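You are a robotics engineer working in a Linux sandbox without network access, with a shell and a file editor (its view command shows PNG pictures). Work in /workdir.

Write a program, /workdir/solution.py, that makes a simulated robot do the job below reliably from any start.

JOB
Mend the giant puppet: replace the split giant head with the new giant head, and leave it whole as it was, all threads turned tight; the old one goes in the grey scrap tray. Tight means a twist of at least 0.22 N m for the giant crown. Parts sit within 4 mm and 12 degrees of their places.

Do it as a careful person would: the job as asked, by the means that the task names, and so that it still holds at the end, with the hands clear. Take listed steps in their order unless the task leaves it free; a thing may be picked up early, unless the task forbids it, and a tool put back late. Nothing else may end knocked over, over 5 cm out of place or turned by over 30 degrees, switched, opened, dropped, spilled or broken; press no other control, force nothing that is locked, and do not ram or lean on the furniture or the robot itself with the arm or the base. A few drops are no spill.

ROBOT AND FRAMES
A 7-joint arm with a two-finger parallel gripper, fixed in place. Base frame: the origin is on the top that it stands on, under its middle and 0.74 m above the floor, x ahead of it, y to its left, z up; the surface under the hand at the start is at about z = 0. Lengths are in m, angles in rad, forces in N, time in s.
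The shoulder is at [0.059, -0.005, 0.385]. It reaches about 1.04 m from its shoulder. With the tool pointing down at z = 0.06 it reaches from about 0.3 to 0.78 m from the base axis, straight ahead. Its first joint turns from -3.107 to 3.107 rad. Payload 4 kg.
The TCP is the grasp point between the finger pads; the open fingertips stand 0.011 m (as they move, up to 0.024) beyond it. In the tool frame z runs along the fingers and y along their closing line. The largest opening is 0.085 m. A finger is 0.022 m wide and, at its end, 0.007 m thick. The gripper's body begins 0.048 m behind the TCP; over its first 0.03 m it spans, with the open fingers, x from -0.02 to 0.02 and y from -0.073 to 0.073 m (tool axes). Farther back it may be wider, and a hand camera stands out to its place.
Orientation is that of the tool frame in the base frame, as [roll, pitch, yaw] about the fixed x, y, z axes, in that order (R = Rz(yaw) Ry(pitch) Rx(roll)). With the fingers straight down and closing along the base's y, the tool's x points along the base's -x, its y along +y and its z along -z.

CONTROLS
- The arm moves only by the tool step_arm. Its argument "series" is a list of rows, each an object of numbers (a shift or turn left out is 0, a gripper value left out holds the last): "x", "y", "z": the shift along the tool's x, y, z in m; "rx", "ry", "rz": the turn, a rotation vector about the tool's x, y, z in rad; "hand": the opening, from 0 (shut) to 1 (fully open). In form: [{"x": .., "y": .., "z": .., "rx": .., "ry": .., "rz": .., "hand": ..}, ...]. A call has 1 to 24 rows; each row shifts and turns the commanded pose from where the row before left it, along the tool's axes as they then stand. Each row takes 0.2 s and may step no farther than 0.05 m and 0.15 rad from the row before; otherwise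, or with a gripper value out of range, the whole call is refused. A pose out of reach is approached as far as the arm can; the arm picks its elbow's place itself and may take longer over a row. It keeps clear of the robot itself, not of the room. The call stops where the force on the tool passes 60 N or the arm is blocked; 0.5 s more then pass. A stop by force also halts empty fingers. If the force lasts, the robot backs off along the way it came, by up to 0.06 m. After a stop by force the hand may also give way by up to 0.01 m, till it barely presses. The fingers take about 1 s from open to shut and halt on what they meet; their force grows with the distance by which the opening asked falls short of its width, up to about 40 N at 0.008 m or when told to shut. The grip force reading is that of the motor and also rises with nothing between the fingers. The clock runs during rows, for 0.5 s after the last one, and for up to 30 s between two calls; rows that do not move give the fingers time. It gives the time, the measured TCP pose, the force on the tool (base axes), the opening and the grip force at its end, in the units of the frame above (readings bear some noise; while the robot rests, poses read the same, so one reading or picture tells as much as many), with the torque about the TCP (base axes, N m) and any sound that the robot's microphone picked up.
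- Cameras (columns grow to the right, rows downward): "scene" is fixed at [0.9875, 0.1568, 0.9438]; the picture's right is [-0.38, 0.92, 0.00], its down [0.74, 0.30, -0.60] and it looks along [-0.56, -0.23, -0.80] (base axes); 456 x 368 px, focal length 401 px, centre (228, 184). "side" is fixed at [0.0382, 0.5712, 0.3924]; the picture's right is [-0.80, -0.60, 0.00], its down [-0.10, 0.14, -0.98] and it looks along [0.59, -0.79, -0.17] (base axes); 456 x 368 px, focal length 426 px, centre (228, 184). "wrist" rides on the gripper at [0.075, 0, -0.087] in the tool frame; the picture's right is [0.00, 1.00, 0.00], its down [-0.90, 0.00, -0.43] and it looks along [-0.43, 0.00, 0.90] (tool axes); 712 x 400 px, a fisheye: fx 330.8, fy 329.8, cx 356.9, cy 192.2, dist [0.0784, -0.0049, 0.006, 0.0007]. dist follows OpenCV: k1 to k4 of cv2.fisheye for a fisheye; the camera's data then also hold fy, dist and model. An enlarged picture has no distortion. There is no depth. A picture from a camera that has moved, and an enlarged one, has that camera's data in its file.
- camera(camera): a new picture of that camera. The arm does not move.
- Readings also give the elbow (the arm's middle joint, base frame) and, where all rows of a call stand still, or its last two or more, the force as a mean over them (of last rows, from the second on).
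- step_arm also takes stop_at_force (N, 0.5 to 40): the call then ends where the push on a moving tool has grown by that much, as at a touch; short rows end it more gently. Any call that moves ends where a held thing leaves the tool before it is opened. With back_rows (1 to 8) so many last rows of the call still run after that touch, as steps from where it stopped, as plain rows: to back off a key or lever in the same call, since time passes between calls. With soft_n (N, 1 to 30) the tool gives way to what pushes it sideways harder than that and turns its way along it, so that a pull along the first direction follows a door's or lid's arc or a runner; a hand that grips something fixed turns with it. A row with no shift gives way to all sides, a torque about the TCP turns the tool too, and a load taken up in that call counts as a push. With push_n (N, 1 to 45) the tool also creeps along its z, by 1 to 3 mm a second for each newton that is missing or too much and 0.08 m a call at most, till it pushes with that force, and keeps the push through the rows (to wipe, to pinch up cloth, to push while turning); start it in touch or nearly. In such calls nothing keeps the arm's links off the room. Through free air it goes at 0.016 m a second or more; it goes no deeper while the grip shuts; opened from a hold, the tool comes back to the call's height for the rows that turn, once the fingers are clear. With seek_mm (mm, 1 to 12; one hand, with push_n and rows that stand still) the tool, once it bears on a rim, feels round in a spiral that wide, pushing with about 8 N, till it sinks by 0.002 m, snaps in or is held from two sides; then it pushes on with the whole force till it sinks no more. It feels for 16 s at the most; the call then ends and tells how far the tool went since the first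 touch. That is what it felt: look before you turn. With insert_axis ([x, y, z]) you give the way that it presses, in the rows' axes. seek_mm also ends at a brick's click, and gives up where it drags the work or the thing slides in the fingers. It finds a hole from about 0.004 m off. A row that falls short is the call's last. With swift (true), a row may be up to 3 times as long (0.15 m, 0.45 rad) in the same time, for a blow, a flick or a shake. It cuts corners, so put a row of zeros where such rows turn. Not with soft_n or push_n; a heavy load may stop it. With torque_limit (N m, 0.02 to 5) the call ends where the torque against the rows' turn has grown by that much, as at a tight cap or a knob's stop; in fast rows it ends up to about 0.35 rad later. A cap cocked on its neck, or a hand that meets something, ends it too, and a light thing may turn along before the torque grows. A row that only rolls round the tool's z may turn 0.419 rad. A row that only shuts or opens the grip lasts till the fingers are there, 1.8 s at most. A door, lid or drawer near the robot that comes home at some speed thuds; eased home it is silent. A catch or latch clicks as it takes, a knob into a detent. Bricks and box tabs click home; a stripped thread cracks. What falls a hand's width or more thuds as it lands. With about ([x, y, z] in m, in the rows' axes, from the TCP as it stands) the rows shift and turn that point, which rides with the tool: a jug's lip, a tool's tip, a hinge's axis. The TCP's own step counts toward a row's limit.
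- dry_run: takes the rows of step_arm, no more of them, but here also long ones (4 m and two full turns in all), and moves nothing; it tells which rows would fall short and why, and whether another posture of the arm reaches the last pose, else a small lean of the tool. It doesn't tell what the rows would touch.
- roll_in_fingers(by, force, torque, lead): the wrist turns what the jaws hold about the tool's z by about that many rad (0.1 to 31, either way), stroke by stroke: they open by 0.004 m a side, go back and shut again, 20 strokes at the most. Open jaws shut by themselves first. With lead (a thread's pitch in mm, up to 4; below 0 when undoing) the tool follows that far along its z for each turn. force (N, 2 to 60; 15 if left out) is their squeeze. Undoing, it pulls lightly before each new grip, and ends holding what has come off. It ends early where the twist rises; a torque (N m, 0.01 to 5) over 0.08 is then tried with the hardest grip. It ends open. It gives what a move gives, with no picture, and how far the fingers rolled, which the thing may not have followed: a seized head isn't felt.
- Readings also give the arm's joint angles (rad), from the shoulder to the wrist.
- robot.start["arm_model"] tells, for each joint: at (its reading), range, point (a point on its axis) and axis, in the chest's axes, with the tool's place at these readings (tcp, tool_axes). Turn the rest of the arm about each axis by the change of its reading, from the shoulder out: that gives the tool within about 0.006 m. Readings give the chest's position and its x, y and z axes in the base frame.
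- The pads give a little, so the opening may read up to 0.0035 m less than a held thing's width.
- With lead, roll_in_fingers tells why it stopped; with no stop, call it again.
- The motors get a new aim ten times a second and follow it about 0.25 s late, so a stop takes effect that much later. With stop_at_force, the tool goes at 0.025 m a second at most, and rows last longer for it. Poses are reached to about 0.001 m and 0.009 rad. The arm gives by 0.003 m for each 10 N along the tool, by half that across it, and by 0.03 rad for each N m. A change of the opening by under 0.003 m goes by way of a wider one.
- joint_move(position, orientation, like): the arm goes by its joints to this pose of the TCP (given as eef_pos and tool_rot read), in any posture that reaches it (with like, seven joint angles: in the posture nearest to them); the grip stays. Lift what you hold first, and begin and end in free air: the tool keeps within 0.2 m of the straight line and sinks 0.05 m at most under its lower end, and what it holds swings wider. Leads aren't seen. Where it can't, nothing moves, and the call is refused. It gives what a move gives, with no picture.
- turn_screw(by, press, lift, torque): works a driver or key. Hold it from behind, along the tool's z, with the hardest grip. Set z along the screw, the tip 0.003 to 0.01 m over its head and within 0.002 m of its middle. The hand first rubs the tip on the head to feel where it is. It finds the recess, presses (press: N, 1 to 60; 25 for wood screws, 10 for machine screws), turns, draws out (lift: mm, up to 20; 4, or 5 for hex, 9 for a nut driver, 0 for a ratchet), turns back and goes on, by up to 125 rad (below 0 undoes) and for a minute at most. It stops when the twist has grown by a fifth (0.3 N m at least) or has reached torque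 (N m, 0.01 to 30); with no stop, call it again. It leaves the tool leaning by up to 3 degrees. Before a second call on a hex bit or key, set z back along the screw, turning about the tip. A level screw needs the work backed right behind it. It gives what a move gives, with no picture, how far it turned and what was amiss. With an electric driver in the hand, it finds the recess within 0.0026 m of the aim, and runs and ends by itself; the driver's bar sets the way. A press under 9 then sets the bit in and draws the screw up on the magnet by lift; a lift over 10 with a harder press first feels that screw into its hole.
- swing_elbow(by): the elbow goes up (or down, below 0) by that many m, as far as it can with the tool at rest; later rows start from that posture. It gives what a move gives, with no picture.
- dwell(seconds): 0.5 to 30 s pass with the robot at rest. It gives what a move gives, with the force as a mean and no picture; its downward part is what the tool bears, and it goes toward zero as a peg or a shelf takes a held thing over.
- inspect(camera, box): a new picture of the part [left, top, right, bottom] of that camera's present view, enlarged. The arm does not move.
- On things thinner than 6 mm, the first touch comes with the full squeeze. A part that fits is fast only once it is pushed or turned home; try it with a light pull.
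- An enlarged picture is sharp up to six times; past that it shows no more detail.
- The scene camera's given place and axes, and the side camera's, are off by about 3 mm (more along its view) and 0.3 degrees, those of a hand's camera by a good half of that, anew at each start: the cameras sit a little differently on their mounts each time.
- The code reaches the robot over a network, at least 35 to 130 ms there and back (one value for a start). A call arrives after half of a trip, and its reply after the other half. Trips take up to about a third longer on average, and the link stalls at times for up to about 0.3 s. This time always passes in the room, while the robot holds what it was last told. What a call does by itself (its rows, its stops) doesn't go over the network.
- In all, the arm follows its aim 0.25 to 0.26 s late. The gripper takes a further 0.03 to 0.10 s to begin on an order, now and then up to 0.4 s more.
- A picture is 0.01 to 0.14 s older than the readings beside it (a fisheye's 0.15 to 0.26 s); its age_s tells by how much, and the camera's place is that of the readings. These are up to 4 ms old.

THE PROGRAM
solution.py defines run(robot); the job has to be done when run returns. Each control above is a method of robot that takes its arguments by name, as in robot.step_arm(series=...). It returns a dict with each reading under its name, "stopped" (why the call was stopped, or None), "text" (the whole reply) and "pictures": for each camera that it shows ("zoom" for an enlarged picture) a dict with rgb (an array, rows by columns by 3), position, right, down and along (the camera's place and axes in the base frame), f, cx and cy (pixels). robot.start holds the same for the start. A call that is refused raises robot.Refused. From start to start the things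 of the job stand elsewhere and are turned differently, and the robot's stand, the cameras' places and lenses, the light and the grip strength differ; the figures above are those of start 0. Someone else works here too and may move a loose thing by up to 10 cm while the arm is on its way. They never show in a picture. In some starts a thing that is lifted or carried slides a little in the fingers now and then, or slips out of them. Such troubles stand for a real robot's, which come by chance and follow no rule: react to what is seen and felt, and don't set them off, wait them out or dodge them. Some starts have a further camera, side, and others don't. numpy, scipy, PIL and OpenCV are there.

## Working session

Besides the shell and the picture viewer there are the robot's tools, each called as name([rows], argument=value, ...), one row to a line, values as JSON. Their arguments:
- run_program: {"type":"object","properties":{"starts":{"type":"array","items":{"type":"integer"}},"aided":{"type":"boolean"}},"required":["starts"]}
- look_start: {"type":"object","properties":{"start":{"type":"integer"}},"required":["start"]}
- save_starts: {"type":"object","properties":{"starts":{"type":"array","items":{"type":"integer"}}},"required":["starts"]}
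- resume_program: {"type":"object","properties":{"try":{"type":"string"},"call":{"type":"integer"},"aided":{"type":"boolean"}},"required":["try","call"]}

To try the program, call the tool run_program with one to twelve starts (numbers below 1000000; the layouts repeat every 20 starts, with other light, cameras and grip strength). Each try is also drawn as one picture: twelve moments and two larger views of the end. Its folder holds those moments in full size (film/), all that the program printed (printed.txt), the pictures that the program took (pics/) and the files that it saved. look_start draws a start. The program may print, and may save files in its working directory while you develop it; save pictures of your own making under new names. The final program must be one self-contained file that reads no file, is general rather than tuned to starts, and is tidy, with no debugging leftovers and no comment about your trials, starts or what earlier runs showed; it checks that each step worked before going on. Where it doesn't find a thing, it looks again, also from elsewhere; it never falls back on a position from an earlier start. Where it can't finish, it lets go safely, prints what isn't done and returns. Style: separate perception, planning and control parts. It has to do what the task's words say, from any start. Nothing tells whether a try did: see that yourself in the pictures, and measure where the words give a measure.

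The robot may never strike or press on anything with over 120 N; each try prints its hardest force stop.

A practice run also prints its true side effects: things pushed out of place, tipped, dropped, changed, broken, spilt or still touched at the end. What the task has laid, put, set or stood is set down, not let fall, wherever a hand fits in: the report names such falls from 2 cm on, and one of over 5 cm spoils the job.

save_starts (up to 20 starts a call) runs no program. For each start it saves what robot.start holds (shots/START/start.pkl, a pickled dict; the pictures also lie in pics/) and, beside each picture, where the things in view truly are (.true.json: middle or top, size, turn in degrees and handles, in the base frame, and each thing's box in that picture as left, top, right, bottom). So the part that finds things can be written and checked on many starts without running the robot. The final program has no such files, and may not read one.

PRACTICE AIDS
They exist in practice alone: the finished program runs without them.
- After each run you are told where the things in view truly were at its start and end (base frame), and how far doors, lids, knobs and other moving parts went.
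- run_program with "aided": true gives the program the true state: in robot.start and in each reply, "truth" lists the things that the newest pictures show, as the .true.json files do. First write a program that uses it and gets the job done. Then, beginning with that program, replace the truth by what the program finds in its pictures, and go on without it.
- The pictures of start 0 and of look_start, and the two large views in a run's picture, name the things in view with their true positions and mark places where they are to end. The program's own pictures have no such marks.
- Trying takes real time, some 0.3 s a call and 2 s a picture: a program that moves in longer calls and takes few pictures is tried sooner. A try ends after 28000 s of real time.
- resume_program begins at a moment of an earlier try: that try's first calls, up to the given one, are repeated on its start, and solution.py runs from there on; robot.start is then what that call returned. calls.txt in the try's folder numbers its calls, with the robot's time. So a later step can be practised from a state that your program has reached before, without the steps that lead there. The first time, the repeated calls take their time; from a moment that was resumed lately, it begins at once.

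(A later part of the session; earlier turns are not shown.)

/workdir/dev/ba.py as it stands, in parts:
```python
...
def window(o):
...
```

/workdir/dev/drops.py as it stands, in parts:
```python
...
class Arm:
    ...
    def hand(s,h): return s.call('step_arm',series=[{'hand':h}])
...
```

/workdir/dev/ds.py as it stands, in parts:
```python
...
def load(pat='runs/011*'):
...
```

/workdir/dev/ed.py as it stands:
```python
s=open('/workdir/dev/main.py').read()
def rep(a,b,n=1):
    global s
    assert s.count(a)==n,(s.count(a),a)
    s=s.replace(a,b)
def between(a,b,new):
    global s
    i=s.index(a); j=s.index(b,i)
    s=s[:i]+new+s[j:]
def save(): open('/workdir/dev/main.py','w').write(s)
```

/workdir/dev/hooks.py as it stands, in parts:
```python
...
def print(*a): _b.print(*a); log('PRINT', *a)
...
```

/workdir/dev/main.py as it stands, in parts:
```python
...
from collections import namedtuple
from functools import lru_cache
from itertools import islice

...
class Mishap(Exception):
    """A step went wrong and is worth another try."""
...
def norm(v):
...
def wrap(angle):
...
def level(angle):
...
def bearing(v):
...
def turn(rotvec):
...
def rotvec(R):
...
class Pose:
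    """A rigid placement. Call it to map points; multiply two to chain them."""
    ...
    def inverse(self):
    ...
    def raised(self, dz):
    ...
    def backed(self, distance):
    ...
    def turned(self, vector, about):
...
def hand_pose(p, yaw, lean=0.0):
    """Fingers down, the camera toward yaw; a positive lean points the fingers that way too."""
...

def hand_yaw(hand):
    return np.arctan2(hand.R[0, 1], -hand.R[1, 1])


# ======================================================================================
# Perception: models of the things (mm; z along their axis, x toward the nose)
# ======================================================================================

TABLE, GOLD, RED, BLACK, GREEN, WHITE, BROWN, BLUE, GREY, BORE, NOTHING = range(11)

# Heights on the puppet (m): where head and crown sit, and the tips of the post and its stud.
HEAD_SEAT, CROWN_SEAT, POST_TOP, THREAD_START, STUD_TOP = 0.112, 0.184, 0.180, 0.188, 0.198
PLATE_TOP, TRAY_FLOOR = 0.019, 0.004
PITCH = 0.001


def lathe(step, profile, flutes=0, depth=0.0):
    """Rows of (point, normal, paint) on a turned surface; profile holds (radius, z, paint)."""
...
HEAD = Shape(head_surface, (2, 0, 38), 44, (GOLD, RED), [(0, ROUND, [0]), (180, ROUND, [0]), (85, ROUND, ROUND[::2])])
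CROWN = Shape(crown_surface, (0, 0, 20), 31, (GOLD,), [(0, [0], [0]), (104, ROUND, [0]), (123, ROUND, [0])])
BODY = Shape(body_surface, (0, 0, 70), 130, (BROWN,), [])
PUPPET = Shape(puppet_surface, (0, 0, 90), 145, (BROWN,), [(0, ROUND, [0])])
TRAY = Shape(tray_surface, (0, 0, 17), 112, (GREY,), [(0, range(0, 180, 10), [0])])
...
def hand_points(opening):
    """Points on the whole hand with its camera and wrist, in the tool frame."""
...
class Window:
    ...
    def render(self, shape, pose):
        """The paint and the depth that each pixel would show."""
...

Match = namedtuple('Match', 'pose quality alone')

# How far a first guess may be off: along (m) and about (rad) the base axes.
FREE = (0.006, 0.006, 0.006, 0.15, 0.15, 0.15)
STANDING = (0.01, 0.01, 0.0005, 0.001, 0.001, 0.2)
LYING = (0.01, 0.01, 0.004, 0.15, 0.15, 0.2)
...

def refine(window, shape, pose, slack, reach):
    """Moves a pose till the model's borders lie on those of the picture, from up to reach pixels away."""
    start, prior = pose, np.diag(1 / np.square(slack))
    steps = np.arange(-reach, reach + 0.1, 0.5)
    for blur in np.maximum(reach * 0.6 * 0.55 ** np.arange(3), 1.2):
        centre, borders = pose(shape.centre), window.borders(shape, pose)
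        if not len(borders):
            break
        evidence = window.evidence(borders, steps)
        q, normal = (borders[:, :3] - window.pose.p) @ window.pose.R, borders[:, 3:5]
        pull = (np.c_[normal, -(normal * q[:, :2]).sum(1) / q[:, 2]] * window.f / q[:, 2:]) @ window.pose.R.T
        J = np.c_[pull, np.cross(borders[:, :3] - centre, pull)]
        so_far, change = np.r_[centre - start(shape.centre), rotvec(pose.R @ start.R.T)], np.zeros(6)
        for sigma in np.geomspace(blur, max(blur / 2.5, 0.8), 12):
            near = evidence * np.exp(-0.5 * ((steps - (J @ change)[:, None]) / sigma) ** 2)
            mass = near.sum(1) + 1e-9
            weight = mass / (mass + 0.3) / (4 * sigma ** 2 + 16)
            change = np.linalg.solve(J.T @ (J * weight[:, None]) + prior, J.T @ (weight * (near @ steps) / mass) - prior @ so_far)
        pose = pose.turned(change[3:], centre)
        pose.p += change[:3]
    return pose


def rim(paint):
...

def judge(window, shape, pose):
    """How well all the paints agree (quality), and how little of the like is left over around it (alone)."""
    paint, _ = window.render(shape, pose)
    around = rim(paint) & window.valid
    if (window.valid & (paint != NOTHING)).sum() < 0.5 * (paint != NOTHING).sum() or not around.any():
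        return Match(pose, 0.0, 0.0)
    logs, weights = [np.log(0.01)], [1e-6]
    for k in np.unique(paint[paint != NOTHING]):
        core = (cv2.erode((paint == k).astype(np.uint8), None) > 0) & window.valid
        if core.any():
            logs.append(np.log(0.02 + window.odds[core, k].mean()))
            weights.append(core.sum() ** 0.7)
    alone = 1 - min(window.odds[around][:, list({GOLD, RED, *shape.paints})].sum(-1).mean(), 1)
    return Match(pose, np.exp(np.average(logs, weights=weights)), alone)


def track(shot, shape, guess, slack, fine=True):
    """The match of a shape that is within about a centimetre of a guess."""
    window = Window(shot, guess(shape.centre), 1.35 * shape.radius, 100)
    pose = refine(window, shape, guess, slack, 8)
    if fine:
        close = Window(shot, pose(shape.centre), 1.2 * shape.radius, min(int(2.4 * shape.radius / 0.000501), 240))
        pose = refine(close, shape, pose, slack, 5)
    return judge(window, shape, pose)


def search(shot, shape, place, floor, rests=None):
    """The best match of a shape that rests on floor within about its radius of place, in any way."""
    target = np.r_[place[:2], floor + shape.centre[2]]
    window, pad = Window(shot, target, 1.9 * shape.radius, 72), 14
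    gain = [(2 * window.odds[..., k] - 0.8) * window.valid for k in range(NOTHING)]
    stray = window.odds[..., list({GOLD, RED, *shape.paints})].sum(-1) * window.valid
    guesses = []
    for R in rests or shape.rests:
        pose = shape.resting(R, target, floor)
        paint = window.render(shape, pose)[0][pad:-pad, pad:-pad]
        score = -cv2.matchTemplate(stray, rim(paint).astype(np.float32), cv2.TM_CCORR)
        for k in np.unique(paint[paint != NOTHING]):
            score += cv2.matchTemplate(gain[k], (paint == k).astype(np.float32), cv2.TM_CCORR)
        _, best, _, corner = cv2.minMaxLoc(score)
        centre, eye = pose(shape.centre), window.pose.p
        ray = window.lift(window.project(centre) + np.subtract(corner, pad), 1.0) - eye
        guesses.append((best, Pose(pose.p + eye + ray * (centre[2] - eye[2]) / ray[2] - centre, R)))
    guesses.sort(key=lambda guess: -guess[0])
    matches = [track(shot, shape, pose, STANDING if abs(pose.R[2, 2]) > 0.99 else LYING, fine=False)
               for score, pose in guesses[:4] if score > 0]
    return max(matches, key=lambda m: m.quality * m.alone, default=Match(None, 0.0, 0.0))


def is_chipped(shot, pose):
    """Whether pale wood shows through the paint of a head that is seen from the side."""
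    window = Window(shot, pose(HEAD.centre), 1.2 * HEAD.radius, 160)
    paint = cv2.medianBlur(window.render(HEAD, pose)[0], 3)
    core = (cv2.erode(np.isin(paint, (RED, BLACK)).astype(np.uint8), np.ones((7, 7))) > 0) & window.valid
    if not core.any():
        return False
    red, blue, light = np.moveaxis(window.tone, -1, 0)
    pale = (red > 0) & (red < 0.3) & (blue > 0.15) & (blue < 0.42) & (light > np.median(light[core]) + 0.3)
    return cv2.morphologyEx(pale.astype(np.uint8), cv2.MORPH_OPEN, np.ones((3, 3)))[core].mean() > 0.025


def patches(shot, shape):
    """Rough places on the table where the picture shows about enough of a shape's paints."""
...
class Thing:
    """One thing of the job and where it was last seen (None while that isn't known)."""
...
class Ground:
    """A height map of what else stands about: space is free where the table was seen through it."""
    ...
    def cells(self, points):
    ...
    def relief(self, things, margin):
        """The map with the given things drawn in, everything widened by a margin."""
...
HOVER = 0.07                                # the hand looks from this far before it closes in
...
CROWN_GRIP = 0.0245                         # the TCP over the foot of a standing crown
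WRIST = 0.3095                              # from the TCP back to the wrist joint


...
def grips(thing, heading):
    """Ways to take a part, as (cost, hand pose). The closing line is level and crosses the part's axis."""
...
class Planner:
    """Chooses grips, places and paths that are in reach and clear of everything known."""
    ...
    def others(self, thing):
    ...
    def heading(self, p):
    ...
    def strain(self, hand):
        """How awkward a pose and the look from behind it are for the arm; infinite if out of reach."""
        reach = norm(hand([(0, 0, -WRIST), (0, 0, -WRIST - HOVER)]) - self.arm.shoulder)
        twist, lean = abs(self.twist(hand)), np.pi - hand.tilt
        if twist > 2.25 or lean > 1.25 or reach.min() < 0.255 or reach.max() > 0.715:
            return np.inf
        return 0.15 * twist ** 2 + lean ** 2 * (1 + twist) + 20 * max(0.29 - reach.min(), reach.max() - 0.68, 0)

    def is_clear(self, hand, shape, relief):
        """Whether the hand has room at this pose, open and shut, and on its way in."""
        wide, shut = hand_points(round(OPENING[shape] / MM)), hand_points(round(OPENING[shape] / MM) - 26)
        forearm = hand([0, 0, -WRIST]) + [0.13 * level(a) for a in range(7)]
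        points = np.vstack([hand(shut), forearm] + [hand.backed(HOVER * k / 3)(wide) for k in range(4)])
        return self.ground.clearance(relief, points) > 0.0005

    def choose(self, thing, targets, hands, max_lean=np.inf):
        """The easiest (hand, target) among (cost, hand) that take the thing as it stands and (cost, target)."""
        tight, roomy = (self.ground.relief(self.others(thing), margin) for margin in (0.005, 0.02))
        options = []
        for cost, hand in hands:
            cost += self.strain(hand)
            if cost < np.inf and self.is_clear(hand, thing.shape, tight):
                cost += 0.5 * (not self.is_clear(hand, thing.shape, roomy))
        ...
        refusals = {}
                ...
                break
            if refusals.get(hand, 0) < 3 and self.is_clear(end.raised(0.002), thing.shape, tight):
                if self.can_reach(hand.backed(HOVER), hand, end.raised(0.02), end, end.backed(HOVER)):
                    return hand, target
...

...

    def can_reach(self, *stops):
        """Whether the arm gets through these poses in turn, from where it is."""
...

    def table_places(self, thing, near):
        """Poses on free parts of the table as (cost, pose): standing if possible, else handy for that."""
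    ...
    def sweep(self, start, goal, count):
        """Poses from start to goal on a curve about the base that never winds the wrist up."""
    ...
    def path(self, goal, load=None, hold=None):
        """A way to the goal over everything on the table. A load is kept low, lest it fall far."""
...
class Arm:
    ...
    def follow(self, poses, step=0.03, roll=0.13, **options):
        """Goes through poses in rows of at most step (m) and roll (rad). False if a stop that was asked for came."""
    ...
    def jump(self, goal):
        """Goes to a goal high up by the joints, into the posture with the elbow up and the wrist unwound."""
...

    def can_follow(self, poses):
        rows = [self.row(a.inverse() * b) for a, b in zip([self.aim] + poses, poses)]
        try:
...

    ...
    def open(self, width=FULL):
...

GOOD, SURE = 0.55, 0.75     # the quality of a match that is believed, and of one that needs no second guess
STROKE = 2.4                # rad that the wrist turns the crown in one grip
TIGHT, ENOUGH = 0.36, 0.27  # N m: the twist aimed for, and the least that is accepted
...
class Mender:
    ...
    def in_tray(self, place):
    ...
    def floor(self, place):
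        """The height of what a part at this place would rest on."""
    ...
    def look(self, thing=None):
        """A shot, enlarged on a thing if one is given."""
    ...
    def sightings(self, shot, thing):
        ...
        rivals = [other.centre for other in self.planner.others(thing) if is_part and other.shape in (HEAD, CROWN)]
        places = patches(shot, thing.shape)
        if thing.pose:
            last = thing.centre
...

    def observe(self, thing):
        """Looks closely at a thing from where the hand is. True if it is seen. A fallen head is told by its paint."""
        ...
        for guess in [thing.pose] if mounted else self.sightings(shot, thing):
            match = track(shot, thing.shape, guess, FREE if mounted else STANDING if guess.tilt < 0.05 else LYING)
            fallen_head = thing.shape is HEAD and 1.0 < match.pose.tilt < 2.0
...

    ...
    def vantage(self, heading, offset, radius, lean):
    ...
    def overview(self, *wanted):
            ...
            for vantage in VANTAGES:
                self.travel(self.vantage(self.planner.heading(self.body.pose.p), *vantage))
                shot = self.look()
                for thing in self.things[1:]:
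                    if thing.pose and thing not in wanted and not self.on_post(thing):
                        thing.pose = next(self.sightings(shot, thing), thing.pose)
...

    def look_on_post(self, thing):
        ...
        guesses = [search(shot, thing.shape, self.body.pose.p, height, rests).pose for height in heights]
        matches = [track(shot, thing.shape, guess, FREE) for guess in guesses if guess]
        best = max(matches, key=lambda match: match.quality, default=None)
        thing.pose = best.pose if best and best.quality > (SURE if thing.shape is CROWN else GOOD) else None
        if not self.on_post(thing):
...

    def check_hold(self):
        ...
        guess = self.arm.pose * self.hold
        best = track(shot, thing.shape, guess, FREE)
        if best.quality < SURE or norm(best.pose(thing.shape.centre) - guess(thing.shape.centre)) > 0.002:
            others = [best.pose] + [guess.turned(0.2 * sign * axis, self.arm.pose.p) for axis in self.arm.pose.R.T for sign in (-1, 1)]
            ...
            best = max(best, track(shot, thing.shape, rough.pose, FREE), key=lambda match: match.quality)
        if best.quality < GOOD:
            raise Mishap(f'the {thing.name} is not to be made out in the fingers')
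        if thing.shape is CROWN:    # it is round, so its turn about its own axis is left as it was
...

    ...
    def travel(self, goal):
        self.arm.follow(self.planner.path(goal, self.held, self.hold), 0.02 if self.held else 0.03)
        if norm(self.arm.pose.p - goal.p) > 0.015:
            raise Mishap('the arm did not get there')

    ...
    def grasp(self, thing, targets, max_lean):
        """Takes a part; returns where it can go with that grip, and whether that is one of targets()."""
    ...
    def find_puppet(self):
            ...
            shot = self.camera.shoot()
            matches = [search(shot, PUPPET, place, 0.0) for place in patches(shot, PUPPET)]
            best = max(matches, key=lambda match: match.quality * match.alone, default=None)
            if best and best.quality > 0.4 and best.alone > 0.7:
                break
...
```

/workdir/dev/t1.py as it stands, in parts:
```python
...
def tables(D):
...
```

```bash
cd /workdir; cut -c1-400 runs/017_start0/printed.txt | head -100
```

```text
{'stopped': None, 'text': 'every row is in reach', 'every row is in reach': '', 'truth': [{'name': 'new giant head', 'centre': [0.43, 0.019, 0.036], 'size': [0.052, 0.068, 0.072], 'yaw': -143.0, 'tilt': 0, 'foot_top_z': [0.0, 0.072]}, {'name': 'giant crown', 'centre': [0.493, -0.147, 0.208], 'size': [0.044, 0.044, 0.048], 'yaw': 171.0, 'tilt': 0, 'foot_top_z': [0.184, 0.232]}, {'name': 'split gian
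--- 0.5 0 0
 0.00 t=15.7 [ 0.38  0.75  0.07  1.66 -0.07  0.73  0.07] [0.33 0.1  0.69] 
-0.30 t=16.9 [ 0.38  0.93  0.08  1.29 -0.06  1.22  0.05] [0.37 0.12 0.64] 
-0.60 t=18.2 [ 0.37  1.18  0.09  0.85 -0.06  1.71  0.04] [0.42 0.14 0.54] 
-0.32 t=19.3 [ 0.38  0.95  0.07  1.26 -0.06  1.25  0.05] [0.38 0.12 0.63] 
-0.03 t=20.5 [ 0.38  0.77  0.07  1.61 -0.06  0.8   0.06] [0.33 0.1  0.69] 
 0.25 t=21.6 [ 0.35  0.66  0.03  1.93 -0.08  0.3   0.09] [0.3  0.08 0.72] 
 0.53 t=22.8 [ 0.29  0.66 -0.05  2.21 -0.07 -0.26  0.1 ] [0.31 0.07 0.72] 
 0.82 t=24.2 [ 0.24  0.82 -0.11  2.44 -0.04 -0.93  0.1 ] [0.36 0.07 0.67] 
 1.10 t=25.6 [ 0.06  1.19 -0.34  2.53 -0.01 -1.63  0.35] [0.45 0.01 0.54] 
 0.80 t=26.9 [-0.08  0.9  -0.55  2.41 -0.3  -0.95  0.53] [ 0.39 -0.03  0.65] 
 0.50 t=28.1 [ 0.02  0.7  -0.42  2.18 -0.86 -0.31  0.96] [0.33 0.   0.71] 
 0.20 t=29.9 [ 0.75  0.73  0.62  1.9  -0.84  0.55  0.76] [0.27 0.19 0.7 ] 
 0.00 t=30.9 [ 0.77  0.84  0.71  1.68 -0.68  0.89  0.57] [0.29 0.22 0.66] 
--- 0.5 1.57 0
 0.00 t=41.8 [ 0.12  0.79 -0.36  1.65  0.36  0.77  1.28] [0.35 0.03 0.68] 
-0.30 t=43.0 [ 0.43  0.79 -0.14  1.63  0.54  0.85  0.99] [0.34 0.12 0.68] 
-0.60 t=44.1 [0.68 0.89 0.01 1.57 0.67 1.02 0.78] [0.32 0.2  0.65] 
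-0.80 t=45.2 [0.81 0.99 0.08 1.5  0.73 1.15 0.69] [0.31 0.25 0.62] 
-0.53 t=46.4 [ 0.63  0.86 -0.02  1.58  0.65  0.98  0.82] [0.32 0.18 0.66] 
-0.27 t=47.8 [ 0.39  0.79 -0.17  1.64  0.52  0.84  1.03] [0.34 0.11 0.68] 
 0.00 t=49.1 [ 0.12  0.79 -0.36  1.65  0.36  0.77  1.28] [0.36 0.03 0.68] 
 0.27 t=50.3 [-0.15  0.86 -0.55  1.62  0.2   0.78  1.54] [ 0.38 -0.05  0.66] 
 0.53 t=51.5 [-0.36  1.01 -0.71  1.56  0.09  0.85  1.75] [ 0.39 -0.13  0.61] 
 0.80 t=52.7 [-0.51  1.19 -0.82  1.46  0.01  0.97  1.91] [ 0.39 -0.2   0.55] 
 0.50 t=53.8 [-0.35  0.99 -0.7   1.57  0.1   0.84  1.73] [ 0.39 -0.12  0.62] 
 0.20 t=55.0 [-0.09  0.84 -0.5   1.63  0.24  0.77  1.48] [ 0.37 -0.03  0.67] 
 0.00 t=55.9 [ 0.12  0.79 -0.35  1.65  0.35  0.77  1.28] [0.35 0.03 0.69] 
--- 0.5 1.57 1
 0.00 t=67.8 [ 0.22  0.76 -0.2   1.65  0.21  0.74  1.41] [0.34 0.06 0.69] OUT
-0.30 t=70.5 [0.53 0.79 0.02 1.63 0.39 0.81 1.12] [0.32 0.14 0.68] OUT
-0.60 t=72.7 [0.78 0.89 0.18 1.58 0.53 0.95 0.89] [0.3  0.23 0.65] OUT
-0.80 t=74.9 [0.79 0.99 0.06 1.5  0.75 1.15 0.68] [0.31 0.25 0.62] OUT
-0.53 t=76.9 [ 0.62  0.86 -0.04  1.59  0.67  0.98  0.8 ] [0.32 0.18 0.66] OUT
-0.27 t=79.7 [ 0.39  0.79 -0.19  1.64  0.55  0.85  1.01] [0.34 0.1  0.68] OUT
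 0.00 t=82.1 [ 0.19  0.77 -0.24  1.66  0.24  0.75  1.38] [0.35 0.05 0.69] OUT
 0.27 t=85.1 [ 0.18  0.78  0.01  1.63 -0.38  0.81  2.02] [0.35 0.05 0.68] OUT
 0.53 t=87.2 [-0.06  0.88 -0.15  1.58 -0.5   0.93  2.22] [ 0.38 -0.03  0.65] OUT
 0.80 t=89.5 [-0.12  0.99 -0.07  1.49 -0.73  1.17  2.47] [ 0.41 -0.05  0.61] OUT
 0.50 t=91.5 [ 0.07  0.85  0.04  1.59 -0.62  0.96  2.3 ] [0.38 0.02 0.66] OUT
 0.20 t=93.5 [ 0.35  0.77  0.21  1.65 -0.48  0.82  2.07] [0.34 0.09 0.69] OUT
 0.00 t=95.7 [ 0.43  0.75  0.16  1.67 -0.16  0.74  1.72] [0.32 0.12 0.69] OUT
--- 0.5 0.7 0
 0.00 t=106.1 [ 0.26  0.76 -0.13  1.66  0.13  0.74  0.61] [0.34 0.07 0.69] 
-0.30 t=107.3 [ 0.43  0.9  -0.02  1.37  0.2   1.13  0.49] [0.36 0.13 0.65] 
-0.60 t=108.4 [0.54 1.1  0.04 1.05 0.26 1.52 0.46] [0.39 0.19 0.58] 
-0.33 t=109.7 [ 0.44  0.92 -0.02  1.34  0.21  1.18  0.48] [0.36 0.14 0.64] 
-0.07 t=110.9 [ 0.31  0.78 -0.1   1.6   0.15  0.82  0.56] [0.34 0.08 0.68] 
 0.20 t=112.0 [ 0.08  0.72 -0.26  1.81  0.06  0.49  0.73] [0.33 0.02 0.7 ] 
 0.47 t=113.2 [-0.27  0.78 -0.56  2.    0.01  0.16  0.95] [ 0.34 -0.09  0.68] 
 0.73 t=114.5 [-0.6   1.   -0.83  2.12  0.13 -0.09  1.09] [ 0.35 -0.2   0.62] 
 1.00 t=115.7 [-0.84  1.31 -0.98  2.16  0.33 -0.19  1.21] [ 0.33 -0.3   0.5 ] 
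 0.70 t=116.8 [-0.57  0.97 -0.81  2.11  0.12 -0.06  1.07] [ 0.34 -0.19  0.63] 
 0.40 t=118.0 [-0.17  0.74 -0.46  1.96 -0.03  0.24  0.94] [ 0.34 -0.05  0.7 ] 
 0.10 t=119.1 [ 0.19  0.73 -0.15  1.74  0.05  0.61  0.7 ] [0.33 0.05 0.7 ] 
 0.00 t=119.9 [ 0.27  0.75 -0.1   1.66  0.09  0.74  0.64] [0.34 0.08 0.69] 
--- 0.5 0.7 1
 0.00 t=128.5 [ 0.28  0.76 -0.1   1.66  0.11  0.74  0.61] [0.34 0.08 0.69] OUT
-0.30 t=130.7 [ 0.44  0.9  -0.01  1.37  0.19  1.13  0.5 ] [0.36 0.13 0.65] OUT
-0.60 t=132.7 [0.55 1.1  0.06 1.04 0.24 1.53 0.47] [0.39 0.19 0.58] OUT
-0.33 t=134.7 [0.46 0.92 0.   1.34 0.2  1.18 0.49] [0.36 0.14 0.64] OUT
-0.07 t=136.9 [ 0.31  0.78 -0.09  1.6   0.14  0.83  0.58] [0.34 0.08 0.68] OUT
 0.20 t=138.9 [ 0.09  0.72 -0.25  1.81  0.04  0.49  0.75] [0.34 0.02 0.7 ] OUT
 0.47 t=142.6 [-0.1   0.72 -0.3   2.   -0.81  0.24  1.72] [ 0.33 -0.03  0.7 ] OUT
 0.73 t=148.9 [-0.47  0.9  -0.62  2.12  1.16 -0.21 -0.  ] [ 0.35 -0.15  0.65] OUT
 1.00 t=151.5 [-0.36  0.98 -0.25  2.18  1.21 -0.81  0.09] [ 0.38 -0.13  0.62] OUT
 0.70 t=153.7 [-0.17  0.78 -0.2   2.12  1.41 -0.48 -0.36] [ 0.35 -0.05  0.69] OUT
 0.40 t=156.1 [ 0.26  0.68  0.16  1.97  2.05 -0.47 -1.25] [0.32 0.06 0.71] OUT
 0.10 t=158.6 [ 0.54  0.73  0.37  1.76  2.62 -0.68 -1.94] [0.31 0.14 0.7 ] OUT
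 0.00 t=160.5 [ 0.52  0.76  0.29  1.67  2.86 -0.76 -2.19] [0.31 0.14 0.69] OUT
--- 0.5 0.3 1
 0.00 t=181.3 [ 0.33  0.75 -0.01  1.66  0.01  0.73  0.3 ] [0.34 0.09 0.69] OUT
-0.30 t=183.4 [0.4  0.92 0.04 1.31 0.05 1.2  0.25] [0.37 0.13 0.64] OUT
-0.60 t=185.4 [0.44 1.16 0.07 0.89 0.07 1.67 0.24] [0.41 0.16 0.55] OUT
-0.33 t=187.4 [0.41 0.95 0.04 1.26 0.06 1.26 0.24] [0.38 0.13 0.63] OUT
-0.07 t=189.4 [0.35 0.78 0.   1.58 0.03 0.84 0.28] [0.34 0.1  0.68] OUT
 0.20 t=191.5 [ 0.23  0.68 -0.1   1.87 -0.02  0.41  0.37] [0.32 0.05 0.71] OUT
 0.47 t=195.7 [ 0.1   0.66 -0.17  2.12  1.01 -0.11 -0.58] [0.32 0.02 0.72] OUT
 0.73 t=197.8 [ 0.22  0.75  0.13  2.33  0.64 -0.72 -0.17] [0.34 0.06 0.69] OUT
 1.00 t=199.8 [ 0.13  0.98  0.14  2.45  0.58 -1.3   0.07] [0.41 0.04 0.62] OUT
 0.70 t=202.1 [ 0.26  0.73  0.17  2.31  0.7  -0.68 -0.24] [0.33 0.07 0.69] OUT
 0.40 t=205.4 [-0.01  0.68 -0.35  2.06  0.75  0.08 -0.32] [ 0.32 -0.01  0.71] OUT
 0.10 t=208.2 [ 0.19  0.72 -0.19  1.76  0.17  0.58  0.18] [0.33 0.05 0.7 ] OUT
 0.00 t=209.8 [ 0.23  0.76 -0.17  1.66  0.17  0.74  0.17] [0.34 0.06 0.69] OUT
--- 0.38 1.57 1
 0.00 t=221.2 [ 0.18  0.59 -0.22  2.07  0.26  0.5   1.33] [0.29 0.04 0.73] OUT
-0.30 t=223.2 [0.62 0.62 0.07 2.05 0.47 0.58 0.94] [0.26 0.14 0.72] OUT
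-0.60 t=225.3 [0.93 0.75 0.23 1.99 0.59 0.75 0.67] [0.24 0.23 0.69] OUT
-0.80 t=227.4 [0.97 0.87 0.14 1.9  0.72 0.96 0.47] [0.25 0.26 0.66] OUT
-0.53 t=229.4 [0.78 0.71 0.07 2.   0.68 0.77 0.62] [0.26 0.19 0.71] OUT
-0.27 t=231.4 [ 0.5   0.62 -0.08  2.06  0.57  0.6   0.87] [0.28 0.11 0.73] OUT
 0.00 t=233.9 [ 0.25  0.59 -0.12  2.07  0.14  0.49  1.44] [0.28 0.05 0.73] OUT
 0.27 t=236.2 [-0.08  0.64 -0.28  2.05 -0.18  0.53  1.93] [ 0.31 -0.03  0.73] OUT
 0.53 t=239.0 [-0.1   0.72 -0.05  1.98 -0.67  0.78  2.53] [ 0.34 -0.03  0.7 ] OUT
 0.80 t=241.0 [-0.29  0.88 -0.14  1.89 -0.71  0.97  2.68] [ 0.37 -0.1   0.65] OUT
 0.50 t=243.1 [-0.06  0.71 -0.04  1.99 -0.66  0.76  2.5 ] [ 0.33 -0.02  0.71] OUT
 0.20 t=245.1 [ 0.26  0.6   0.12  2.07 -0.5   0.58  2.2 ] [0.29 0.05 0.73] OUT
 0.00 t=247.1 [ 0.56  0.59  0.31  2.09 -0.34  0.51  1.92] [0.26 0.12 0.73] OUT
--- 0.38 1.57 0
```

```bash
cd /workdir/dev; python - <<'E'
from ed import *
# ---- edge score
rep("Match = namedtuple('Match', 'pose quality alone')\n",'''class Match(namedtuple('Match', 'pose quality alone edges', defaults=(None, 0.0, 0.0, 0.0))):
    """A pose, how well the paints agree, how little of the like is left over around it, and how well the borders fit."""

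    @property
    def score(self):
        return self.quality * self.alone * self.edges


def best_of(matches):
    return max(matches, key=lambda match: match.score, default=Match())

''')
between("def judge(window","def track(",'''def judge(window, shape, pose):
    paint, _ = window.render(shape, pose)
    around, borders = rim(paint) & window.valid, window.borders(shape, pose)
    if (window.valid & (paint != NOTHING)).sum() < 0.35 * (paint != NOTHING).sum() or not (around.any() and len(borders)):
        return Match(pose)
    logs, weights = [np.log(0.01)], [1e-6]
    for k in np.unique(paint[paint != NOTHING]):
        core = (cv2.erode((paint == k).astype(np.uint8), None) > 0) & window.valid
        if core.any():
            logs.append(np.log(0.02 + window.odds[core, k].mean()))
            weights.append(core.sum() ** 0.7)
    alone = 1 - min(window.odds[around][:, list({GOLD, RED, *shape.paints})].sum(-1).mean(), 1)
    evidence = window.evidence(borders, np.arange(-4, 4.1, 0.5))
    edges = evidence[:, 6:11].max(1).sum() / (1 + (evidence.max(1) > 0).sum())
    return Match(pose, np.exp(np.average(logs, weights=weights)), alone, edges)


''')
rep('''    matches = [track(shot, shape, pose, STANDING if abs(pose.R[2, 2]) > 0.99 else LYING, fine=False)
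               for score, pose in guesses[:4] if score > 0]
    return max(matches, key=lambda m: m.quality * m.alone, default=Match(None, 0.0, 0.0))
''','''    poses = [pose for score, pose in guesses[:4] if score > 0] + ([last] if last else [])
    return best_of(track(shot, shape, pose, slack_at_rest(pose), fine=False) for pose in poses)
''')
rep('''def search(shot, shape, place, floor, rests=None):
    """The best match of a shape that rests on floor within about its radius of place, in any way."""''','''def search(shot, shape, place, floor, rests=None, last=None):
    """The best match of a shape that rests on floor within about its radius of place: in any way, or as last seen."""''')
rep('''def refine(window''','''def slack_at_rest(pose):
    return STANDING if abs(pose.R[2, 2]) > 0.998 else LYING


def refine(window''')
rep("FREE if mounted else STANDING if guess.tilt < 0.05 else LYING)","FREE if mounted else slack_at_rest(guess))")
between("        places = patches(shot, thing.shape)\n        if thing.pose:","    def observe(",'''        last, places = thing.pose, patches(shot, thing.shape)
        if last:
            centre = thing.centre
            places = [centre] + sorted((p for p in places if 0.01 < norm((p - centre)[:2]) < 0.16), key=lambda p: norm(p - centre))
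        for place in places:
            built_up = is_part and self.ground.height[self.ground.cells(place)] > 0.2 and not self.in_tray(place)
            if not built_up and all(norm(place - rival) > 0.025 for rival in rivals):
                match = search(shot, thing.shape, place, self.floor(place) if is_part else 0.0, last=last)
                if match.quality > GOOD and match.alone > 0.6 and all(
                        norm(match.pose(thing.shape.centre) - rival) > 0.03 for rival in rivals):
                    yield match.pose
            last = None

''')
rep('''        matches = [track(shot, thing.shape, guess, FREE) for guess in guesses if guess]
        best = max(matches, key=lambda match: match.quality, default=None)
        thing.pose = best.pose if best and best.quality >''','''        best = best_of(track(shot, thing.shape, guess, FREE) for guess in guesses if guess)
        thing.pose = best.pose if best.quality >''')
rep('''            matches = [search(shot, PUPPET, place, 0.0) for place in patches(shot, PUPPET)]
            best = max(matches, key=lambda match: match.quality * match.alone, default=None)
            if best and best.quality''','''            best = best_of(search(shot, PUPPET, place, 0.0) for place in patches(shot, PUPPET))
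            if best.quality''')
rep('''def is_chipped(''','''def track_held(shot, shape, guess, hand):
    """The match of a part that may have slid and turned between the pads."""
    x, y, z = hand.R.T
    nearer = Pose(guess.p - 0.008 * z + 0.006 * x, guess.R)     # a fit shrinks more readily than it grows
    starts = [guess, nearer] + [Pose(nearer.p + 0.01 * way, guess.R) for way in (x, -x, z, -z)]
    starts += [nearer.turned(0.25 * way, hand.p) for way in (y, -y)]
    return track(shot, shape, best_of(track(shot, shape, start, FREE, fine=False) for start in starts).pose, FREE)


def is_chipped(''')
between("        best = track(shot, thing.shape, guess, FREE)\n        if best.quality < SURE","        if best.quality < GOOD:\n            raise Mishap(f'the {thing.name} is not to be made out in the fingers')","        best = track_held(shot, thing.shape, guess, self.arm.pose)\n")
rep("GOOD, SURE = 0.55, 0.75     # the quality of a match that is believed, and of one that needs no second guess\n","GOOD, SURE = 0.55, 0.75     # the quality of a match that is believed, and of one among lookalikes\n")

# ---- posture
rep("WRIST = 0.3095                              # from the TCP back to the wrist joint\n","")
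rep('''def hand_yaw(hand):
    return np.arctan2(hand.R[0, 1], -hand.R[1, 1])
''','''def hand_yaw(hand):
    return np.arctan2(hand.R[0, 1], -hand.R[1, 1])


UPPER_ARM, FOREARM, WRIST = 0.421, 0.314, 0.3095    # shoulder to elbow to wrist joint to TCP
Posture = namedtuple('Posture', 'reach elbow bend sway')


def posture(hand, shoulder):
    """With the elbow up: the wrist's reach, the elbow's height, and the hand's angles off the forearm, down and aside."""
    wrist, z = hand.p - WRIST * hand.R[:, 2] - shoulder, hand.R[:, 2]
    reach, out = norm(wrist), level(bearing(wrist))
    corner = np.arccos(np.clip((FOREARM ** 2 + reach ** 2 - UPPER_ARM ** 2) / (2 * FOREARM * reach), -1, 1))
    pitch = np.arctan2(wrist[2], wrist @ out) - corner
    return Posture(reach, shoulder[2] + wrist[2] - FOREARM * np.sin(pitch),
                   wrap(pitch - np.arctan2(z[2], z @ out)), np.arcsin(np.clip(out[0] * z[1] - out[1] * z[0], -1, 1)))
''')
between("        reach = norm(hand([(0, 0, -WRIST), (0, 0, -WRIST - HOVER)])","    def is_clear",'''        arm = posture(hand, self.arm.shoulder)
        near, far = sorted((arm.reach, norm(hand.backed(WRIST + HOVER).p - self.arm.shoulder)))
        twist, lean = abs(self.twist(hand)), np.pi - hand.tilt
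        if twist > 2.25 or lean > 1.25 or near < 0.255 or far > 0.715 or np.cos(arm.bend) * np.cos(arm.sway) < np.cos(1.95):
            return np.inf
        overbent = max(0.2 - arm.bend, 0)   # past the forearm's line the arm swings its elbow out
        return 0.15 * twist ** 2 + 1.5 * lean ** 2 + 5 * lean * overbent + 20 * max(0.29 - near, far - 0.68, 0)

''')
rep('''            if refusals.get(hand, 0) < 3 and self.is_clear(end.raised(0.002), thing.shape, tight):
''','''            if refusals.get(hand, 0) < 3 and self.is_clear(end.raised(0.002), thing.shape, tight) and self.is_smooth(hand, end):
''')
rep('''    def can_reach(self''','''    def is_smooth(self, start, goal):
        """Whether the wrist is no more overbent on the way than at its ends."""
        bends = [posture(pose, self.arm.shoulder).bend for pose in self.sweep(start, goal, 7)]
        return min(bends) > min(bends[0], bends[-1], 0.1) - 0.15

    def can_reach(self''')
rep('''    def can_follow(self''','''    def unwind(self):
        """Undoes what the joints have drifted by; the hand must be high up."""
        joints = self.reading['joint angles']
        if abs(joints[2]) > 0.4 or abs(joints[4]) > 0.7:
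            with suppress(self.robot.Refused):
                self.jump(self.pose)

    def mind_elbow(self):
        """Lifts a sagging elbow. With the wrist straight that would wind it up, so then only if it must be."""
        height, straight = self.reading['elbow'][2], abs(self.reading['joint angles'][5]) < 0.4
        if height < posture(self.pose, self.shoulder).elbow - 0.07 and (height < 0.48 or not straight):
            with suppress(self.robot.Refused):
                self.reading = self.robot.swing_elbow(by=0.3)
                self.aim = self.pose

    def can_follow(self''')
rep("from functools import lru_cache\n","from contextlib import suppress\nfrom functools import lru_cache\n")
rep('''        self.arm.follow(self.planner.path(goal, self.held, self.hold), 0.02 if self.held else 0.03)
''','''        path = self.planner.path(goal, self.held, self.hold)
        leg = 8 if max(np.pi - pose.tilt for pose in path) > 0.5 else len(path)
        for k in range(0, len(path), leg):
            self.arm.mind_elbow()
            self.arm.follow(path[k:k + leg], 0.02 if self.held else 0.03)
''')
rep('''                self.travel(self.vantage(self.planner.heading(self.body.pose.p), *vantage))
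                shot = self.look()
''','''                self.travel(self.vantage(self.planner.heading(self.body.pose.p), *vantage))
                self.arm.unwind()
                shot = self.look()
''')
save()
E
cat > t9.py <<'E'
from t1 import *
import time
rng=np.random.default_rng(1)
D=ds.load('runs/016_start1*')+ds.load('runs/016_start[047]'); tables(D)
N={'new head':'new giant head','split head':'split giant head','crown':'giant crown'}
sel=[d for d in D if d['tag'].startswith('check_hold')]
bad=0;t0=time.time()
for k in rng.choice(len(sel),60,replace=False):
    d=sel[k]; n=d['tag'][11:-1]; sh=CROWN if n=='crown' else HEAD; hand=Pose(d['p'],d['R'])
    s=shot(d,d['table']); g=Pose(*d['things'][n]); t=d['truth'][N[n]]
    ref=track_held(s,sh,g,hand)
    x,y,z=hand.R.T; dx,dz,ry,rz=rng.uniform(-1,1,4)*[0.012,0.018,0.3,0.2]
    g2=ref.pose.turned(ry*y+rz*z,hand.p); g2.p+=dx*x+dz*z
    m=track_held(s,sh,g2,hand)
    e=[1000*norm(mm.pose((0.0042,0,0.036) if sh is HEAD else (0,0,0.024))-t['centre']) for mm in (ref,m)]
    foot=1000*norm(m.pose.p-ref.pose.p); ang=np.degrees(norm(rotvec(m.pose.R@ref.pose.R.T)) if sh is HEAD else np.arccos(min(1,m.pose.R[:,2]@ref.pose.R[:,2])))
    if max(e)>2.5 or foot>1 or ang>1.5: print(d['run'],d['n'],n,np.round([dx*1000,dz*1000,ry,rz],2),'err %.1f %.1f foot %.1f ang %.1f'%(*e,foot,ang),np.round(ref[1:],2),np.round(m[1:],2))
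print((time.time()-t0)/120)
E
python t9.py
```

```text
1.188108346859614
```

```bash
cd /workdir/dev; cat > t10.py <<'E'
from t1 import *
import pickle,time
class FakeArm:
    def __init__(s): s.shoulder=np.array([0.0587,-0.0055,0.385]); s.aim=hand_pose([0.5,-0.2,0.48],-0.3); s.width=0.078
    def can_follow(s,p): return True
def world(run,k=-1):
    D=pickle.load(open(f'/workdir/runs/{run}/data.pkl','rb')); m=Mender.__new__(Mender)
    m.arm=FakeArm(); m.ground=Ground(); m.ground.height=np.load(f'/workdir/runs/{run}/ground.npy')
    m.things=[Thing('puppet',BODY),Thing('tray',TRAY),Thing('split head',HEAD),Thing('new head',HEAD),Thing('crown',CROWN)]
    m.body,m.tray,m.old,m.new,m.crown=m.things; m.planner=Planner(m.arm,m.ground,m.things); m.held=None
    d=[d for d in D if d['tag'].startswith('grasp(new')][0]
    for t in m.things: t.pose=Pose(*d['things'][t.name])
    return m
if __name__=='__main__':
    m=world('016_start5'); m.new.pose=Pose([0.6313,-0.2588,0.0724],turn([np.pi,0,0])@turn([0,0,0.3]))
    P=m.planner; th=m.new
    hands=grips(th,P.heading(th.centre)); rel=m.ground.relief(P.others(th),0.005)
    print(len(hands),sum(P.strain(h)<np.inf for _,h in hands),sum(P.strain(h)<np.inf and P.is_clear(h,HEAD,rel) for _,h in hands))
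    T=P.table_places(th,th.centre); print(len(T))
    n=0;c=0
    for _,h in hands:
        if P.strain(h)<np.inf and P.is_clear(h,HEAD,rel):
            g=th.pose.inverse()*h
            ends=[t*g for _,t in T if P.strain(t*g)<np.inf]
            print('%.2f %.2f'%(P.twist(h),np.pi-h.tilt),len(ends),sum(P.is_clear(e.raised(0.002),HEAD,rel) for e in ends[:30]))
E
python t10.py | head -70
```

```text
168 92 71
480
0.00 0.15 0 0
0.00 0.00 0 0
0.00 0.15 0 0
0.00 0.30 0 0
0.00 0.45 0 0
0.00 0.60 0 0
0.52 0.15 0 0
0.52 0.00 0 0
0.53 0.15 0 0
0.53 0.30 0 0
0.53 0.45 0 0
1.04 0.30 0 0
1.05 0.15 0 0
1.05 0.00 0 0
1.05 0.15 0 0
1.05 0.30 0 0
1.05 0.45 0 0
1.06 0.60 0 0
1.56 0.75 0 0
1.56 0.60 0 0
1.56 0.45 0 0
1.57 0.30 0 0
1.57 0.15 0 0
1.57 0.00 0 0
1.57 0.15 0 0
1.58 0.30 0 0
1.58 0.45 68 0
1.58 0.60 75 0
2.09 0.75 0 0
2.09 0.60 0 0
2.09 0.45 0 0
2.09 0.30 0 0
2.09 0.15 0 0
2.09 0.00 0 0
2.10 0.15 0 0
2.10 0.30 0 0
-2.09 0.30 0 0
-2.09 0.15 0 0
-2.09 0.00 0 0
-2.10 0.15 0 0
-2.10 0.30 0 0
-1.56 0.60 122 0
-1.56 0.45 123 0
-1.57 0.30 0 0
-1.57 0.15 0 0
-1.57 0.00 0 0
-1.57 0.15 0 0
-1.58 0.30 0 0
-1.58 0.45 0 0
-1.58 0.60 0 0
-1.58 0.75 0 0
-1.58 0.90 0 0
-1.04 0.30 0 0
-1.04 0.15 0 0
-1.05 0.00 0 0
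-1.05 0.15 0 0
-1.05 0.30 0 0
-1.05 0.45 0 0
-1.05 0.60 0 0
-1.06 0.75 0 0
-1.06 0.90 0 0
-0.52 0.15 0 0
-0.52 0.00 0 0
-0.52 0.15 0 0
-0.53 0.30 0 0
-0.53 0.45 0 0
-0.53 0.60 0 0
-0.53 0.75 0 0
```

```bash
cd /workdir/dev; cat > t11.py <<'E'
from t10 import *
np.set_printoptions(precision=3,suppress=True)
m=world('016_start5'); m.new.pose=Pose([0.6313,-0.2588,0.0724],turn([np.pi,0,0])@turn([0,0,0.3]))
P=m.planner; th=m.new
hands=grips(th,P.heading(th.centre)); rel=m.ground.relief(P.others(th),0.005)
T=P.table_places(th,th.centre)
for _,h in hands:
    if P.strain(h)<np.inf and P.is_clear(h,HEAD,rel) and P.twist(h)<0:
        g=th.pose.inverse()*h
        ends=[t*g for _,t in T if P.strain(t*g)<np.inf]
        for e in ends[::20]:
            pts=np.vstack([hand_points(52),hand_points(78)]); W=e(pts); c=W[:,2]-rel[m.ground.cells(W)]; k=c.argmin()
            print(e.p,'%.2f %.2f'%(P.twist(e),np.pi-e.tilt),e.R[2],c[k].round(3),pts[k],W[k])
E
python t11.py | head -70
```

```text
[ 0.616 -0.104  0.028] -1.37 1.10 [ 0.793 -0.403 -0.457] -0.195 [-0.046  0.016 -0.264] [0.556 0.146 0.105]
[ 0.624 -0.104  0.028] 0.20 1.10 [ 0.793 -0.403 -0.457] -0.007 [-0.011  0.048  0.014] [ 0.631 -0.141 -0.007]
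[ 0.515 -0.066  0.028] -1.93 1.10 [ 0.793 -0.403 -0.457] -0.205 [-0.039  0.014 -0.226] [0.577 0.145 0.095]
[0.478 0.01  0.028] -1.05 1.10 [ 0.793 -0.403 -0.457] -0.212 [-0.04  -0.    -0.201] [0.354 0.161 0.088]
[ 0.584 -0.224  0.028] 0.43 1.10 [ 0.793 -0.403 -0.457] -0.169 [-0.018  0.059 -0.087] [ 0.501 -0.292  0.029]
[ 0.464 -0.096  0.028] 1.82 1.10 [ 0.793 -0.403 -0.457] -0.116 [-0.04  -0.    -0.188] [ 0.493 -0.278  0.082]
[ 0.33  -0.318  0.028] -1.73 1.10 [ 0.793 -0.403 -0.457] -0.04 [-0.056  0.006 -0.085] [ 0.414 -0.262  0.02 ]
[ 0.616 -0.103  0.027] -1.37 1.23 [ 0.852 -0.403 -0.333] -0.233 [-0.044  0.015 -0.251] [0.574 0.146 0.067]
[ 0.623 -0.104  0.027] 0.20 1.23 [ 0.852 -0.403 -0.333] -0.008 [-0.018  0.068 -0.026] [ 0.594 -0.164 -0.008]
[ 0.515 -0.066  0.027] -1.93 1.23 [ 0.852 -0.403 -0.333] -0.239 [-0.031  0.026 -0.214] [0.577 0.14  0.061]
[0.478 0.01  0.027] -1.05 1.23 [ 0.852 -0.403 -0.333] -0.245 [-0.04  -0.    -0.188] [0.368 0.165 0.055]
[ 0.583 -0.224  0.027] 0.43 1.23 [ 0.852 -0.403 -0.333] -0.185 [-0.018  0.068 -0.087] [ 0.497 -0.295  0.013]
[ 0.464 -0.097  0.027] 1.82 1.23 [ 0.852 -0.403 -0.333] -0.146 [-0.038  0.013 -0.188] [ 0.495 -0.285  0.052]
[ 0.27  -0.362  0.027] 1.59 1.23 [ 0.852 -0.403 -0.333] -0.203 [-0.036  0.041 -0.354] [ 0.019 -0.607  0.097]
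```

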